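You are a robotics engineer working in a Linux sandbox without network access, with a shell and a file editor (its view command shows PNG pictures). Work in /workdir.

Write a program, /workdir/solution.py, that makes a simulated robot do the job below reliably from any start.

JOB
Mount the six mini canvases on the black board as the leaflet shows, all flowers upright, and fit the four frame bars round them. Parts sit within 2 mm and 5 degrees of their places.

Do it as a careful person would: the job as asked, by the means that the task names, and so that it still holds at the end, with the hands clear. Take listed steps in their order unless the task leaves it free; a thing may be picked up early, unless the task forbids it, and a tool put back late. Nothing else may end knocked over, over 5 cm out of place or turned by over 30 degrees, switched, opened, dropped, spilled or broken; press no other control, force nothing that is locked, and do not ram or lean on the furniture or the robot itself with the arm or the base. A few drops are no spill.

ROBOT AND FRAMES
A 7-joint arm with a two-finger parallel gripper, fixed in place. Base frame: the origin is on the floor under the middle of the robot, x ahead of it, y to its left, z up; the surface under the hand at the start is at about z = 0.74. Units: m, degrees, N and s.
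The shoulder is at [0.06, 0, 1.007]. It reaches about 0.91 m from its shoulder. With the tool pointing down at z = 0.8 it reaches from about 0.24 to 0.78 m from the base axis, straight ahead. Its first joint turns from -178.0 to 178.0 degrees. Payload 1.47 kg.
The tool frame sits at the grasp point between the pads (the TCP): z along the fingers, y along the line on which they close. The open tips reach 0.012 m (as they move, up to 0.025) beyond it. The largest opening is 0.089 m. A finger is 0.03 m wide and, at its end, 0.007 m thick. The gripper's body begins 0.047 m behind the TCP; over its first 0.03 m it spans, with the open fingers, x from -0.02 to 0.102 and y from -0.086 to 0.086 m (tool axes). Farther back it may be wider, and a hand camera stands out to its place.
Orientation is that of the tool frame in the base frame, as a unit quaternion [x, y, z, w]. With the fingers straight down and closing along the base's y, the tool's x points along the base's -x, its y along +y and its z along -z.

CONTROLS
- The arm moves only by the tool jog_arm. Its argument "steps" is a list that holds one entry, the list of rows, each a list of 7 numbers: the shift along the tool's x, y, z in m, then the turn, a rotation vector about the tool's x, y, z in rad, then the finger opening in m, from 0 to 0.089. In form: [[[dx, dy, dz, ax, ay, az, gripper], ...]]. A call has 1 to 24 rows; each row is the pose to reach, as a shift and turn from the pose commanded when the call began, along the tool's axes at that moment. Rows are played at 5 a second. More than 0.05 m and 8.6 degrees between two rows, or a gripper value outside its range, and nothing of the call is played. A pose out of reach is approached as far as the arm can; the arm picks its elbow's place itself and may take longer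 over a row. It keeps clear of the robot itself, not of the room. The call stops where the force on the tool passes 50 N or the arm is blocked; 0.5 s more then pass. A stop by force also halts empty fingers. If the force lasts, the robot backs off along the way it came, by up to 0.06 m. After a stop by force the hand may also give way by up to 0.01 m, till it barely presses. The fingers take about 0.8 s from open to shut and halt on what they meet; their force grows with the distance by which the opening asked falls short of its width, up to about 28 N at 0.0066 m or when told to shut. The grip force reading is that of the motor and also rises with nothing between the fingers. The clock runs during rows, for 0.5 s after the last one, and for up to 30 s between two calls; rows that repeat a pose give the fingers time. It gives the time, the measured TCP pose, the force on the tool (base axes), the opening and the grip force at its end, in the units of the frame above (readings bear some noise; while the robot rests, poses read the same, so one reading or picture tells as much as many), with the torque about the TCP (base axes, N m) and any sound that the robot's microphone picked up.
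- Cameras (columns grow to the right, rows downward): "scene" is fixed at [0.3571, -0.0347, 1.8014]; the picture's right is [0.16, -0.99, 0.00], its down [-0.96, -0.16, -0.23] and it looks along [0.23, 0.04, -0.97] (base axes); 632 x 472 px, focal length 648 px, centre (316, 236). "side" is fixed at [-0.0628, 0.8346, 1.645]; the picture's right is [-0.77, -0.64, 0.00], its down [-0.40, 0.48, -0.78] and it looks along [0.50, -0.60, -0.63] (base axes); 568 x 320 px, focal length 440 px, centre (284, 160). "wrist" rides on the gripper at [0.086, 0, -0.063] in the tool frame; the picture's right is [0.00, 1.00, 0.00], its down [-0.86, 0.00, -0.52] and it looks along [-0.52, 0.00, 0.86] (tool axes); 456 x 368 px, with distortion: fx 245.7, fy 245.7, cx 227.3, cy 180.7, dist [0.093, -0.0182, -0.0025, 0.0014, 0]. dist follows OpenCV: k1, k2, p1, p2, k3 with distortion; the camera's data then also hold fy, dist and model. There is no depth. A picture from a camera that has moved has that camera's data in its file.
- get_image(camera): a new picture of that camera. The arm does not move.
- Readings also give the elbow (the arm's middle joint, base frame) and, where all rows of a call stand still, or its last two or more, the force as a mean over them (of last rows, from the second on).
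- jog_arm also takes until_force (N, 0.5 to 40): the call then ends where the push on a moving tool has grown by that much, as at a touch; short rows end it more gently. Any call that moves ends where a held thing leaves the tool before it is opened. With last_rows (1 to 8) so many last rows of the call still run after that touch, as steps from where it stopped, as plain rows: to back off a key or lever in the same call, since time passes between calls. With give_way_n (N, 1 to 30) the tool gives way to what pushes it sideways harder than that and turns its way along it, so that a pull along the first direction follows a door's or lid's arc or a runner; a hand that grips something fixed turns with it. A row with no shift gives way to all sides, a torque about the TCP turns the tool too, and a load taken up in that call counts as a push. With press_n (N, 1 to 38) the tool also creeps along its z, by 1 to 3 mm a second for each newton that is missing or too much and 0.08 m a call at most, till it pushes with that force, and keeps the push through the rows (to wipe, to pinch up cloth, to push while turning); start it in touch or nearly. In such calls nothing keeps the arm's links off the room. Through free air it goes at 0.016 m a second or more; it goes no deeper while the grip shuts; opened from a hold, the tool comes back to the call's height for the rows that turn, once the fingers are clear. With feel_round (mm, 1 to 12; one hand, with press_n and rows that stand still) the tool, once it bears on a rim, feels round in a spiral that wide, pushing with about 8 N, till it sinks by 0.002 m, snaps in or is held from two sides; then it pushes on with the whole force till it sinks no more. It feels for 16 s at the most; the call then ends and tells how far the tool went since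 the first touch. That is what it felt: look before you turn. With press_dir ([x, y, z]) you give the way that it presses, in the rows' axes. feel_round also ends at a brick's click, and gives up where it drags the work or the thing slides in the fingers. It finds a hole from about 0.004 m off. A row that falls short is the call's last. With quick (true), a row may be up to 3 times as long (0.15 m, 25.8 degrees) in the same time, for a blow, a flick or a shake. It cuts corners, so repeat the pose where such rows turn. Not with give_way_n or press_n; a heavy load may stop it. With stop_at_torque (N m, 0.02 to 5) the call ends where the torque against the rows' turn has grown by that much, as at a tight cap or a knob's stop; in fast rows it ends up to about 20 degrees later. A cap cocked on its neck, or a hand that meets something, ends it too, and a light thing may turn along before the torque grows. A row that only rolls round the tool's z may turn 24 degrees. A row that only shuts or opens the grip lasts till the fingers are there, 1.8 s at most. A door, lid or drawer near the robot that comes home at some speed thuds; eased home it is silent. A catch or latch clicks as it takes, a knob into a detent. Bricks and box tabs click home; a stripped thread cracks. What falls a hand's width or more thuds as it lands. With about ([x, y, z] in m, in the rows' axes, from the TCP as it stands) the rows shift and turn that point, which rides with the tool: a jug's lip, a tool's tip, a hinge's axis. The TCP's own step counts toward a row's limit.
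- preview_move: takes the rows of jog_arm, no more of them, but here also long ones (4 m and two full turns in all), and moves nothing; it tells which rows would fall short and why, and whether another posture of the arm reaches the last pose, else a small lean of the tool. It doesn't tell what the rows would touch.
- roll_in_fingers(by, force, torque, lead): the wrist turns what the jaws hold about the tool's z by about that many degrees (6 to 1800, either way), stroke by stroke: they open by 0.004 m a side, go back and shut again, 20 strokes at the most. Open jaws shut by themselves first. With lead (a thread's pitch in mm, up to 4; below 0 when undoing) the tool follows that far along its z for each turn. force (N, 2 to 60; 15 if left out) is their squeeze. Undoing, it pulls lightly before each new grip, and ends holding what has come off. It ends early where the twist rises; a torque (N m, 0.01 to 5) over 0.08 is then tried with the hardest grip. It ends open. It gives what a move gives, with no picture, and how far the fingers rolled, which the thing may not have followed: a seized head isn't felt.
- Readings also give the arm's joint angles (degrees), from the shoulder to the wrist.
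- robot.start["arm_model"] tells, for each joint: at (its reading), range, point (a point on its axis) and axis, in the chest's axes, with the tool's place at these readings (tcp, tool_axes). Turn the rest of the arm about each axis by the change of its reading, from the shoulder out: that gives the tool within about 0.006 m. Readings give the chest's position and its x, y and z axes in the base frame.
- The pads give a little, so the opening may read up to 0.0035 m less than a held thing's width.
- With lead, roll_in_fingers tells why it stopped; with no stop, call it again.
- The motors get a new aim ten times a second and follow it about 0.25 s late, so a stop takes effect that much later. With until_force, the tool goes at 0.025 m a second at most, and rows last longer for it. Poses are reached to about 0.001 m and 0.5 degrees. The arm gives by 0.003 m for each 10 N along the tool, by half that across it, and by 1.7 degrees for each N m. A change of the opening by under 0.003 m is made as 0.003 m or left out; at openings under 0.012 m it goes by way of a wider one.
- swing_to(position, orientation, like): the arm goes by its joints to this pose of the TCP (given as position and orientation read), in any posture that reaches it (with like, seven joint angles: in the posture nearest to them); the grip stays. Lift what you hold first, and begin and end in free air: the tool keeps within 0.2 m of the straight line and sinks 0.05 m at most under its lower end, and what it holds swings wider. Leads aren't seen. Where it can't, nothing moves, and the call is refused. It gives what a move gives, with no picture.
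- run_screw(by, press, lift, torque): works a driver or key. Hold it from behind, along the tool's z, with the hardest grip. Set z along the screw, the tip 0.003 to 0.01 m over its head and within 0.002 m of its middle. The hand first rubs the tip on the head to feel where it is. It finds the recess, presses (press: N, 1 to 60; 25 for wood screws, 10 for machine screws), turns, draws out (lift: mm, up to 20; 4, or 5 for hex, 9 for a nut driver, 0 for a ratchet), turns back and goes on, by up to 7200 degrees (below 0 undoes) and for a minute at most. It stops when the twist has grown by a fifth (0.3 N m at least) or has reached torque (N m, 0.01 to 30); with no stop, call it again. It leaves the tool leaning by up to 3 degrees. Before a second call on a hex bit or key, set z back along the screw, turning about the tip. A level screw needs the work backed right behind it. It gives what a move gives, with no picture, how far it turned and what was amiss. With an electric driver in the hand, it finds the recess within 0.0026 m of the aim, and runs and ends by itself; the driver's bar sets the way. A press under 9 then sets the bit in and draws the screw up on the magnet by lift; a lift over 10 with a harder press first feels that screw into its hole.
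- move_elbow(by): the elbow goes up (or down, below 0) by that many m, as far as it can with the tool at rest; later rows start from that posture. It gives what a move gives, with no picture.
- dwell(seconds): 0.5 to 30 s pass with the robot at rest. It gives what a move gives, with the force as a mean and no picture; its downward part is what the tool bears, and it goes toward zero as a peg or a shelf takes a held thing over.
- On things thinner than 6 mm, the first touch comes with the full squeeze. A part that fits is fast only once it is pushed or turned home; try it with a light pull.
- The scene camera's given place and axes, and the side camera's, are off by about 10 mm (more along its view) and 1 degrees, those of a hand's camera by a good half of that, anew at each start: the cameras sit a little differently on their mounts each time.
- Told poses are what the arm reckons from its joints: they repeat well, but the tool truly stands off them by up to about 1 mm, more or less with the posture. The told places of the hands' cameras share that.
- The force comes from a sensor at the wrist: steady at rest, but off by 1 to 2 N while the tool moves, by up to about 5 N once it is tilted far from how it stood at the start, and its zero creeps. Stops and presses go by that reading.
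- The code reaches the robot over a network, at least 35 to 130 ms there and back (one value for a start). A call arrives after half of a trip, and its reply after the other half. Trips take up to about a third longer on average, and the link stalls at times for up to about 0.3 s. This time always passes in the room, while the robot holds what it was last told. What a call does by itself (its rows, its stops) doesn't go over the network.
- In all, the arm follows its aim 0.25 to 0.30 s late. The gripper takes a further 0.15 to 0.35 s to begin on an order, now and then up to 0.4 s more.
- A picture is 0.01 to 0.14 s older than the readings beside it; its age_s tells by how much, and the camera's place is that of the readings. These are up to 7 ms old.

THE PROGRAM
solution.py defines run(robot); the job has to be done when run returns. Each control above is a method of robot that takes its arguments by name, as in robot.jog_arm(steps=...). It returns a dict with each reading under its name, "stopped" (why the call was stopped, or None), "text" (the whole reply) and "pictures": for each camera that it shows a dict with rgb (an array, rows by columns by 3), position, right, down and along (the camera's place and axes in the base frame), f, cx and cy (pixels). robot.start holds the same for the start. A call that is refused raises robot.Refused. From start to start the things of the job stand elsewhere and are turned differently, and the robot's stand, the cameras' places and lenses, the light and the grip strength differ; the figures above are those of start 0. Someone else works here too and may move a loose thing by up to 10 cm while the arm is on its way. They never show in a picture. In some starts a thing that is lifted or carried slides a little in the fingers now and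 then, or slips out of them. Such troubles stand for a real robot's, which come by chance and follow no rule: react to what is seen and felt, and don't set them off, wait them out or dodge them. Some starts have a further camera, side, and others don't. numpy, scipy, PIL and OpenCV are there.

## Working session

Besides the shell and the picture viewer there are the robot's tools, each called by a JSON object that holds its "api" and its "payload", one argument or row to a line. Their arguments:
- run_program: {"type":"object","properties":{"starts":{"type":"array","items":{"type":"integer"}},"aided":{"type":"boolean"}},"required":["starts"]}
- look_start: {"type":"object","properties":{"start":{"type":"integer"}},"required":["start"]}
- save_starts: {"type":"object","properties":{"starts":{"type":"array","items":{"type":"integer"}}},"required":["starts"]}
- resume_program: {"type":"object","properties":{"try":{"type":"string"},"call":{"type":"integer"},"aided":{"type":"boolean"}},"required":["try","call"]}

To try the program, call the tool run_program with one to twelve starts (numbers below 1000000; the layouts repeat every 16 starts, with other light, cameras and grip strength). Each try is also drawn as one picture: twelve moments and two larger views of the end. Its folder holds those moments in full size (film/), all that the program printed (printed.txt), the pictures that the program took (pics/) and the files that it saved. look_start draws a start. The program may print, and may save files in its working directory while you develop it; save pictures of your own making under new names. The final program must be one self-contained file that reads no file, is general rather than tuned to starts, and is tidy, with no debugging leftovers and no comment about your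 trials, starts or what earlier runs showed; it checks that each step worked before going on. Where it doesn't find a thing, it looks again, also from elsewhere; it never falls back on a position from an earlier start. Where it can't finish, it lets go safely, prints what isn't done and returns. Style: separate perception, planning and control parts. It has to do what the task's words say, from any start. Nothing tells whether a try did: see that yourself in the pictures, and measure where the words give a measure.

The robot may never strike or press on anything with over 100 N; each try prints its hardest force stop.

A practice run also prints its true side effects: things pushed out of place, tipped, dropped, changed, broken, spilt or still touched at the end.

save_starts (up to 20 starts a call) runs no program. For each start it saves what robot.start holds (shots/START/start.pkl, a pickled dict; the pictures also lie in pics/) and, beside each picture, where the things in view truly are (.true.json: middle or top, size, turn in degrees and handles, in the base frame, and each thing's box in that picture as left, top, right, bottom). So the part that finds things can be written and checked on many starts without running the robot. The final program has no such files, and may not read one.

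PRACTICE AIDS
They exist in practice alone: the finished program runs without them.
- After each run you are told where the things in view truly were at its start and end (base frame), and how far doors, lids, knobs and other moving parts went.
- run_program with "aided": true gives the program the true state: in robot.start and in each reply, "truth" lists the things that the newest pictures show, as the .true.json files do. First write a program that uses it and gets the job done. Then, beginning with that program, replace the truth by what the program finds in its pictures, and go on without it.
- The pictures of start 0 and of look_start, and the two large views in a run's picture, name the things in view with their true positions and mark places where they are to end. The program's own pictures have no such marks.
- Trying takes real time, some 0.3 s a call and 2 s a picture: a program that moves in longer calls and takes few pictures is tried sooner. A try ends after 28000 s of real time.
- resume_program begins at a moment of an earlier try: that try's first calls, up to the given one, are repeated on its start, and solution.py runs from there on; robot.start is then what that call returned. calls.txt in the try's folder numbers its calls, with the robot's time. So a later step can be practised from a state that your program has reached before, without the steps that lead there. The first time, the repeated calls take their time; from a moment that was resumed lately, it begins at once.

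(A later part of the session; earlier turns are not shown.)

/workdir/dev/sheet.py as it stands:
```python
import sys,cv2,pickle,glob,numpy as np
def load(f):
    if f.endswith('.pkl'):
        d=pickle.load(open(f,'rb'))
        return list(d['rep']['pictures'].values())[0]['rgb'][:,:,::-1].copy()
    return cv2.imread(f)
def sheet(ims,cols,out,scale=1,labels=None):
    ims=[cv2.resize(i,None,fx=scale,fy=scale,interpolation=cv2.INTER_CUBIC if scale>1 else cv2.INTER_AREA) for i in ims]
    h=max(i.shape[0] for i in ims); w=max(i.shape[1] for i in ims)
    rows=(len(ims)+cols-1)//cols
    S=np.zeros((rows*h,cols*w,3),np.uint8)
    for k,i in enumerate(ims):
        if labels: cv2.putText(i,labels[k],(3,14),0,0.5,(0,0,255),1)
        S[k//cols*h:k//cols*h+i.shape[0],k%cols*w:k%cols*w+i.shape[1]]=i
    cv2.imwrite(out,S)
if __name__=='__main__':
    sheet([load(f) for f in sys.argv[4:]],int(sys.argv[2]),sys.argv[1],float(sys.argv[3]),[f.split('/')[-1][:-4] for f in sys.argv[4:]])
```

```bash
cd /workdir; cat > dev/lg.sh <<'E'
#!/bin/bash
# lg.sh RUNPREFIX from to : compact log
grep -v -e '^align' -e '^release' -e '-> tool' -e '^free_hand' -e 'TROUBLE align' -e 'TROUBLE examine' /workdir/runs/$1*/log.txt | sed -e 's/stopped in row \([0-9]*\): the force on the tool changed.*pos \[/F r\1 [/' -e 's/stopped in row \([0-9]*\): the held thing left.*\(on\|one\) \[/LEFT r\1 [/' -e 's/  */ /g' | cut -c1-${W:-150} | awk -v a=${2:-0} -v b=${3:-99999} '{for(i=1;i<NF;i++) if($i=="pic") p=$(i+1)} p>=a && p<=b'
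E
chmod +x dev/lg.sh; grep -h confirm runs/012_*/log.txt | sed 's/  */ /g' | awk 'NR%1==0' | cut -c1-110 | head -70 | grep -e False -e long -e short | head -40; dev/lg.sh 012_start10 84 108
```

```text
 confirm green False [0.08 0.36 1.99] [ 0.51 0.21 -0.02] [-0.2 0. 1. -0.4 0.4]
 confirm long True [ 0.36 -0.32 -1.68] [ 0.26 -0.75 0.15] [-0.6 -0.2 -2.5 -0.4 0.9]
 confirm long True [-1.01 -0.1 -0.9 ] [0.17 0.48 0.27] [-1.2 -0.7 -2.1 -0.2 0.5]
 confirm short True [-0.14 -0.32 -1.74] [-0.12 -0.6 0.02] [-0.4 0.2 -1.8 0.5 0.7]
 confirm short True [ 0.13 -0.35 -0.83] [ 0.05 -0.5 0.03] [ 0.4 -0.2 -1.9 0.4 0.5]
 confirm long True [-0.99 -0.61 -1.12] [-1.01 0.25 0.26] [0.2 0.5 0.1 0.6 0.9]
 confirm long False [-0.72 0.3 -1.99] [-0.72 -0.2 0.17] [-1.4 -0.7 -1.2 -0.4 0.9]
 confirm short False [-0.91 1.26 -2.72] [-0.04 -0.78 -0.32] [-1.3 -0.7 -1.6 0.1 0.7]
 confirm short False [-0.18 -1.17 -2.53] [-4.74 -1.18 -0.31] [-1.4 -0.5 -1.6 0.1 5. ]
 confirm short False [ 0.09 0.14 -2. ] [ 0.63 -1.41 0.14] [-0. 1.5 -1. 0.4 1.5]
 confirm long False [-8.24 -0.67 -0.96] [-1.03 0.25 0.28] [7.7 2. 0.6 0.6 0.9]
 confirm long True [ 0.09 0.67 -1.55] [-0.45 -0.3 0.13] [-0.3 0. -0.6 -0.5 0.7]
 confirm short True [-0.79 -1.66 0.74] [-1.32 0.3 0.15] [1.9 0.1 2.1 0.5 1.3]
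 confirm short False [-0.95 -0.22 -4.9 ] [-2.51 -0.8 -0.23] [-0.2 0.6 -3.8 0.2 2.8]
 confirm short False [ 0.77 1. -1.66] [3.19 1.45 0.28] [ 0.7 0.1 -0.6 0.1 3.6]
 confirm long True [ 0.09 0.7 -1.67] [-0.42 -0.09 0.38] [ 0.3 0.4 -0.9 0.2 0.6]
 confirm short True [ 0.94 0.32 -1.69] [-0.57 0.37 0.2 ] [ 0.2 1.1 -0.2 -0. 0.7]
 confirm long True [-0.55 -0.59 -1.31] [-1.07 0.19 0.23] [1.1 0.3 0.1 0. 0.9]
 confirm short False [-1.29 0.39 -5.61] [-1.71 0.3 0.51] [-0.5 1.4 -4.9 0.3 1.9]
 confirm long False [ 7.21 0.56 -1.56] [-0.8 -0.26 0.21] [ 7.4 1.4 -0.6 0. 0.9]
 confirm short True [ 1.38 -0.37 -0.85] [-0.78 -0.93 -0.57] [ 0.8 1.5 0.4 -0.7 1.1]
 confirm long True [-1.08 -0.96 -0.66] [-1.25 0.15 0.24] [1.7 0.6 0.7 0.1 1.1]
 confirm short False [ 1.85 -1.84 -0.16] [-5.97 -1.13 0.14] [-2. -2.2 0.9 0. 6.1]
 confirm short False [ 0.33 -0.08 -2.97] [-0.1 0.11 -0.04] [ 0. -1. -1.3 -0.2 0.2]
 confirm short False [ 0.93 0.84 -1.98] [-0.34 0.26 0.13] [-0.3 0.9 -0.9 -0.1 0.4]
 confirm long True [-0.21 -0.39 -1.43] [-0.42 0.2 0.17] [ 0.9 -0.2 -0.4 -0.1 0.3]
 confirm long False [ 0. 1.36 -2.4 ] [-0.07 -0.03 0.52] [ 0.2 0.9 -1.7 0.3 0.2]
 confirm short False [-1.66 0.36 -4.81] [-1.81 0.26 0.09] [-0.4 0.5 -4.2 -0.1 1.9]
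 confirm long False [-0.59 1.6 -2.26] [3.53 1.05 0.09] [-0.5 0.9 -1.1 -0. 3.7]
 confirm long False [-0.1 1.84 -2.36] [4.03 0.9 0.11] [ 0.1 1.2 -0.9 0.1 4.1]
 confirm long False [-0.21 0.77 -2.31] [-0.83 1.64 0.08] [-0. 0.2 -1.1 0.1 1.8]
pick call 339 pic 85 short
 -> short(397.3 -0.3 754.1 y179.9 t0.2) s0.99 [-0.7 0.7 -0.9 -0.1 0.2] open 32.0 w 16.0 pitch 8 cost 0.5 j [ 19. -7. -20. 160. -6. 19. 4.]
insert call 353 pic 86
 held sup 0.97 [ 0.07 -0.75 -0.58] [-0. -1.1 -0.03] [-0. 0.9 -1.4 -0.1 1. ]
 board sup 0.84 [-0.12 -0.16 -0.38] [ 0.04 -0.04 -0.08]
 held sup 0.98 [-1.09 -0.03 -1.86] [-0.06 7.64 -0.02] [ 0.4 0.4 -2.3 -0.5 -0.4]
 board sup 0.81 [-0.16 0.42 0.3 ] [-0.06 0.07 -0.13]
 held sup 1.00 [-0.71 -0.02 -1.11] [ 0.1 7.97 -0.12] [-0.1 0.7 -2.1 -0.3 -0. ]
 board sup 0.79 [ 0.04 -0.53 -0.04] [ 0.08 -0.07 0.16]
 held sup 1.00 [-0.38 -0.01 0.08] [-0.09 7.51 -0.04] [ 0. 0.6 -0.7 -0.4 -0.2]
 board sup 0.72 [0.09 0.89 0.17] [ 0.06 0.12 -0.43]
 held sup 1.00 [0.74 0.13 2.65] [-0.11 8.25 0.34] [ 0. 1.5 -0.5 -0.4 -0.3]
 board sup 0.72 [ 0.19 -0.71 -0.17] [-0.03 -0.1 0.28]
 held sup 0.65 [ 0.4 -0.73 -3.94] [ 0.15 12.14 -0.35] [ 1.1 0.2 -8.2 -0.9 4.1]
 board sup 0.75 [-0.02 -0.36 0.07] [ 0.11 -0.03 0.09]
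 TROUBLE insert the short frame bar did not come to rest over its place
set_down call 367 pic 92
 stop 370 stopped in row 10: the force on the tool changed by as much as was asked; the commanded po [432.4 -0.6 773.5] [-0.4 0.2 -0.3]
inspect call 374 pic 92 short
examine call 374 pic 92 short
 -> short(401.3 -5.5 754.1 y-175.6 t0.1) s0.99 [-0.7 0.5 -0.9 -0.6 0.1]
pick call 378 pic 94 short
 -> short(401.3 -5.5 754.1 y-175.7 t0.0) s0.99 [-0.7 0.5 -0.9 -0.7 0. ] open 32.0 w 16.0 pitch 0 cost 0.0 j [ -1. -2. 1. 151. -0. 31. -5.]
insert call 389 pic 95
 held sup 1.00 [ 0.12 0.31 -0.95] [0.05 0.05 0.2 ] [-0. 0.7 -2.2 -0.2 0.4]
 board sup 0.74 [-0.14 0.08 -0.44] [-0.23 0.02 0.25]
 held sup 0.91 [ 0.07 0.03 -0.32] [ 0.08 -0.03 0.01] [-0.4 0.7 -2.3 0.2 0.3]
 board sup 0.79 [0.04 0.36 0.54] [-0.03 0.09 -0.33]
 board sup 0.80 [-0.07 -0.27 -0.47] [-0.07 -0.16 0.33]
 confirm short True [ 0.74 -0.26 -1.55] [-0.24 -0.46 -0.42] [ 0.3 1.1 -3.2 -0.5 0.7]
inspect call 403 pic 98 short
examine call 403 pic 98 short
 -> short(656.7 -338.6 759.4 y-1.2 t0.2) s0.99 [-0.3 0.4 -1.6 -0.2 0.2]
pull_board call 407 pic 100
find_board_again call 407 pic 100
 board sup 0.95 [-0.21 -0.57 2.06] [ 0.19 -0.09 -0.12]
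find_board_again call 422 pic 102
 board sup 0.96 [-4.68 0.45 -0.2 ] [-0.06 0.08 1.37]
inspect call 425 pic 103 short
examine call 425 pic 103 short
 -> short(656.8 -338.8 760.0 y-1.3 t0.2) s0.99 [-0.2 0.2 -1. -0.3 0.2]
pick call 429 pic 105 short
 -> short(656.7 -338.8 760.0 y-1.3 t0.2) s0.99 [-0.3 0.2 -1. -0.3 0.2] open 32.0 w 16.0 pitch 8 cost 0.5 j [-35. 52. 8. 69. -3. 53. -28.]
insert call 443 pic 106
 held sup 1.00 [-0.25 0.33 -0.21] [ 0.03 0.96 -0.25] [ 0.1 1.4 -1.5 -0. 1.1]
 board sup 0.70 [-0.08 -0.3 -1.13] [0.01 0.04 0.23]
 held sup 1.00 [0.04 0.15 0.06] [ 0.01 0.06 -0.1 ] [-0.3 1.1 -0.8 -0.2 -0.7]
 board sup 0.66 [-0.12 0.16 0.11] [ 0. 0. -0.16]
 stop 453 F r6 [766.9 -3.2 802. ] [ 0. 0. -0.4]
 board sup 0.73 [-0.68 0.28 -0.3 ] [-0.02 -0.01 -0.01]
 confirm short False [ 2.07 -0.76 -0.46] [-0.57 1.33 0.11] [-0.2 -1. -1.7 -0.7 1.5]
 TROUBLE insert the short frame bar does not seem to sit in its place
```

```bash
cd /workdir; for s in 1 9 10; do grep -B3 -m2 'out of reach' runs/012_start$s/log.txt | cut -c1-140; done; dev/lg.sh 012_start9 100 150 | grep -v -e 'board sup' -e '^exam'| head -50; cd dev; python3 off.py 012_start10 3 1.2 o 87 95 97 106 107 108
```

```text
   held sup 0.92 [-0.17 -0.45 -0.73] [ 0.03 -0.19  0.12] [-0.2  1.2 -0.7 -0.   0.3]
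   board sup 0.85 [ 0.43 -1.07 -0.16] [-0.06 -0.07 -0.04]
align call 787 pic 211 0.014
  TROUBLE align the arm was stopped on its way (out of reach)
  TROUBLE insert the arm was stopped on its way (out of reach)
   board sup 0.79 [-0.07 -0.19  0.35] [-0.   -0.01 -0.5 ]
   held sup 0.95 [-0.12  0.23  0.71] [-0.09 -7.83  0.09] [ 0.4 -0.  -0.7 -0.  -0.3]
   board sup 0.77 [ 0.29 -0.44 -0.25] [-0.09 -0.07 -0.1 ]
  TROUBLE align the arm was stopped on its way (out of reach)
  TROUBLE insert the arm was stopped on its way (out of reach)
   held sup 0.96 [ 0.13 -0.3   0.16] [-0.05 -0.11 -0.46] [-0.2  0.  -0.2 -0.3  0.3]
   board sup 0.86 [-0.29  0.12  0.23] [ 0.14 -0.    0.19]
align call 589 pic 141 0.014
  TROUBLE align the arm was stopped on its way (out of reach)
  TROUBLE insert the arm was stopped on its way (out of reach)
pick call 446 pic 101 long
 -> long(536.4 436.9 760.4 y154.4 t0.1) s0.96 [ 0.4 -0.1 -0.6 0.4 0.1] open 32.0 w 15.9 pitch 0 cost 0.0 j [ 21. 48. 34. 82. -28. 59. -94.]
insert call 453 pic 102
 held sup 0.98 [-0.65 -0.69 -1.43] [-0. -0.6 -0.01] [-0.8 -0.4 -2.6 0.1 0.6]
 held sup 0.98 [ 0.03 -0.04 -0.52] [ 0.01 -0.25 0.04] [-0.6 -0.5 -2.8 -0.4 0.3]
 stop 463 F r7 [595.5 160.6 801.9] [ 0.3 -0.4 -0.6]
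 confirm long False [-0.75 0.3 -1.84] [ 0.79 0.62 -0.05] [-0.4 0.4 -1.7 -0.4 1. ]
 TROUBLE insert the long frame bar does not seem to sit in its place
inspect call 469 pic 105 long
 -> long(562.3 168.0 768.9 y-13.4 t0.4) s0.98 [ 0.3 0. -0.1 -0.4 0.4]
inspect call 473 pic 107 short
 -> short(614.5 -174.6 761.2 y-179.7 t0.2) s0.99 [-0.5 0.4 0.2 0.3 0.2]
pick call 477 pic 109 short
 -> short(614.6 -174.7 761.1 y-179.7 t0.1) s0.99 [-0.4 0.3 0.1 0.3 0.1] open 32.0 w 15.9 pitch 0 cost 0.0 j [-12. 36. -6. 94. 5. 50. -20.]
insert call 489 pic 110
 held sup 0.93 [-0.29 -0.21 -2.58] [-0.04 1.92 -0.25] [ 0.1 -0.2 0.4 0.1 -0.9]
 held sup 1.00 [-0.14 0.1 -1.33] [-0.07 0.81 0.1 ] [ 0. -0.5 -0.8 -0.4 0.3]
 held sup 0.92 [ 0.15 -0.02 -0.37] [ 0.05 -0.24 -0. ] [-0.2 -0.7 -1.1 -0.4 0.2]
 confirm short False [ 1.31 -0.74 -1.62] [-0.48 -1.57 -0.01] [-0.3 -2.3 -1.7 -0.4 1.6]
 TROUBLE insert the short frame bar does not seem to sit in its place
inspect call 505 pic 114 short
 -> short(647.2 46.1 769.7 y-103.4 t0.4) s0.95 [ 0.2 -1.9 0.7 -0.4 0.4]
inspect call 509 pic 116 short
 -> short(615.0 -275.0 760.8 y-0.0 t0.2) s0.99 [-0. -0. -0.2 -0. 0.2]
pick call 513 pic 118 short
 -> short(614.9 -275.0 760.7 y-0.1 t0.2) s0.99 [-0.1 -0. -0.3 -0.1 0.2] open 32.0 w 15.9 pitch 0 cost 0.0 j [-20. 43. -8. 82. 6. 55. -29.]
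insert call 523 pic 119
 stop 524 LEFT r5 [ 627.3 -207.9 845.8] [0.5 0.2 0.6]
 TROUBLE insert the arm was stopped on its way (stopped in row 5: the held thing left the tool; the commanded pose is now the measured one)
inspect call 525 pic 119 short
 -> short(631.4 -242.9 760.2 y15.3 t0.5) s0.99 [ 0.4 0.1 -0.8 0.3 0.5]
pick call 533 pic 123 short
 -> short(631.3 -242.9 760.2 y15.3 t0.4) s0.99 [ 0.3 0.1 -0.8 0.3 0.4] open 32.0 w 15.9 pitch 1 cost 0.0 j [-19. 43. -4. 82. 2. 55. -38.]
insert call 547 pic 124
 held sup 0.94 [-0.3 -0.1 -0.39] [ 0.04 -0.17 0.15] [-0.1 -0.3 -1.4 -0.6 -0.6]
 held sup 0.95 [ 0.61 0.14 -1.52] [-0.06 -7.22 -0. ] [ 0. -0.2 -0.4 -0.4 -0.5]
 held sup 0.95 [ 0.68 0.09 -0.95] [ 0.04 -7.46 -0.24] [-0.3 -0.3 -0.8 -0.3 -0.3]
 held sup 0.95 [-0.12 0.23 0.71] [-0.09 -7.83 0.09] [ 0.4 -0. -0.7 -0. -0.3]
 TROUBLE insert the arm was stopped on its way (out of reach)
set_down call 557 pic 128
 stop 559 stopped in row 14: the force on the tool changed by as much as was asked; the commanded po [347.2 252.1 769.7] [-0.3 0. 4.1]
inspect call 563 pic 128 short
 -> short(324.1 235.5 754.3 y36.3 t0.4) s0.98 [ 0.1 -0.5 -0.7 0.3 0.4]
pick call 567 pic 130 short
 -> short(324.2 235.4 754.3 y36.3 t0.7) s0.98 [ 0.2 -0.6 -0.7 0.3 0.7] open 32.0 w 15.9 pitch 1 cost 0.0 j [ 17. 0. 24. 148. 1. 31. 4.]
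insert call 574 pic 131
 held sup 0.97 [-0.01 -0.77 -0.61] [-0.07 -0.21 -0.07] [-0. -0.3 -1.4 -0.6 -0.9]
 held sup 0.95 [ 0.47 0.12 -0.99] [-0.03 -7.21 -0.17] [ 0.2 -0.1 -0.6 -0.5 -0.3]
 held sup 0.95 [ 0.63 0.06 -1.08] [ 0.11 -7.7 -0.06] [ 0.2 -0. -0.5 -0.4 -0.3]
 held sup 0.96 [-0.26 0.2 1.28] [-0.09 -7.71 0.13] [ 0.1 -0.6 -0.4 -0.3 -0.4]
```

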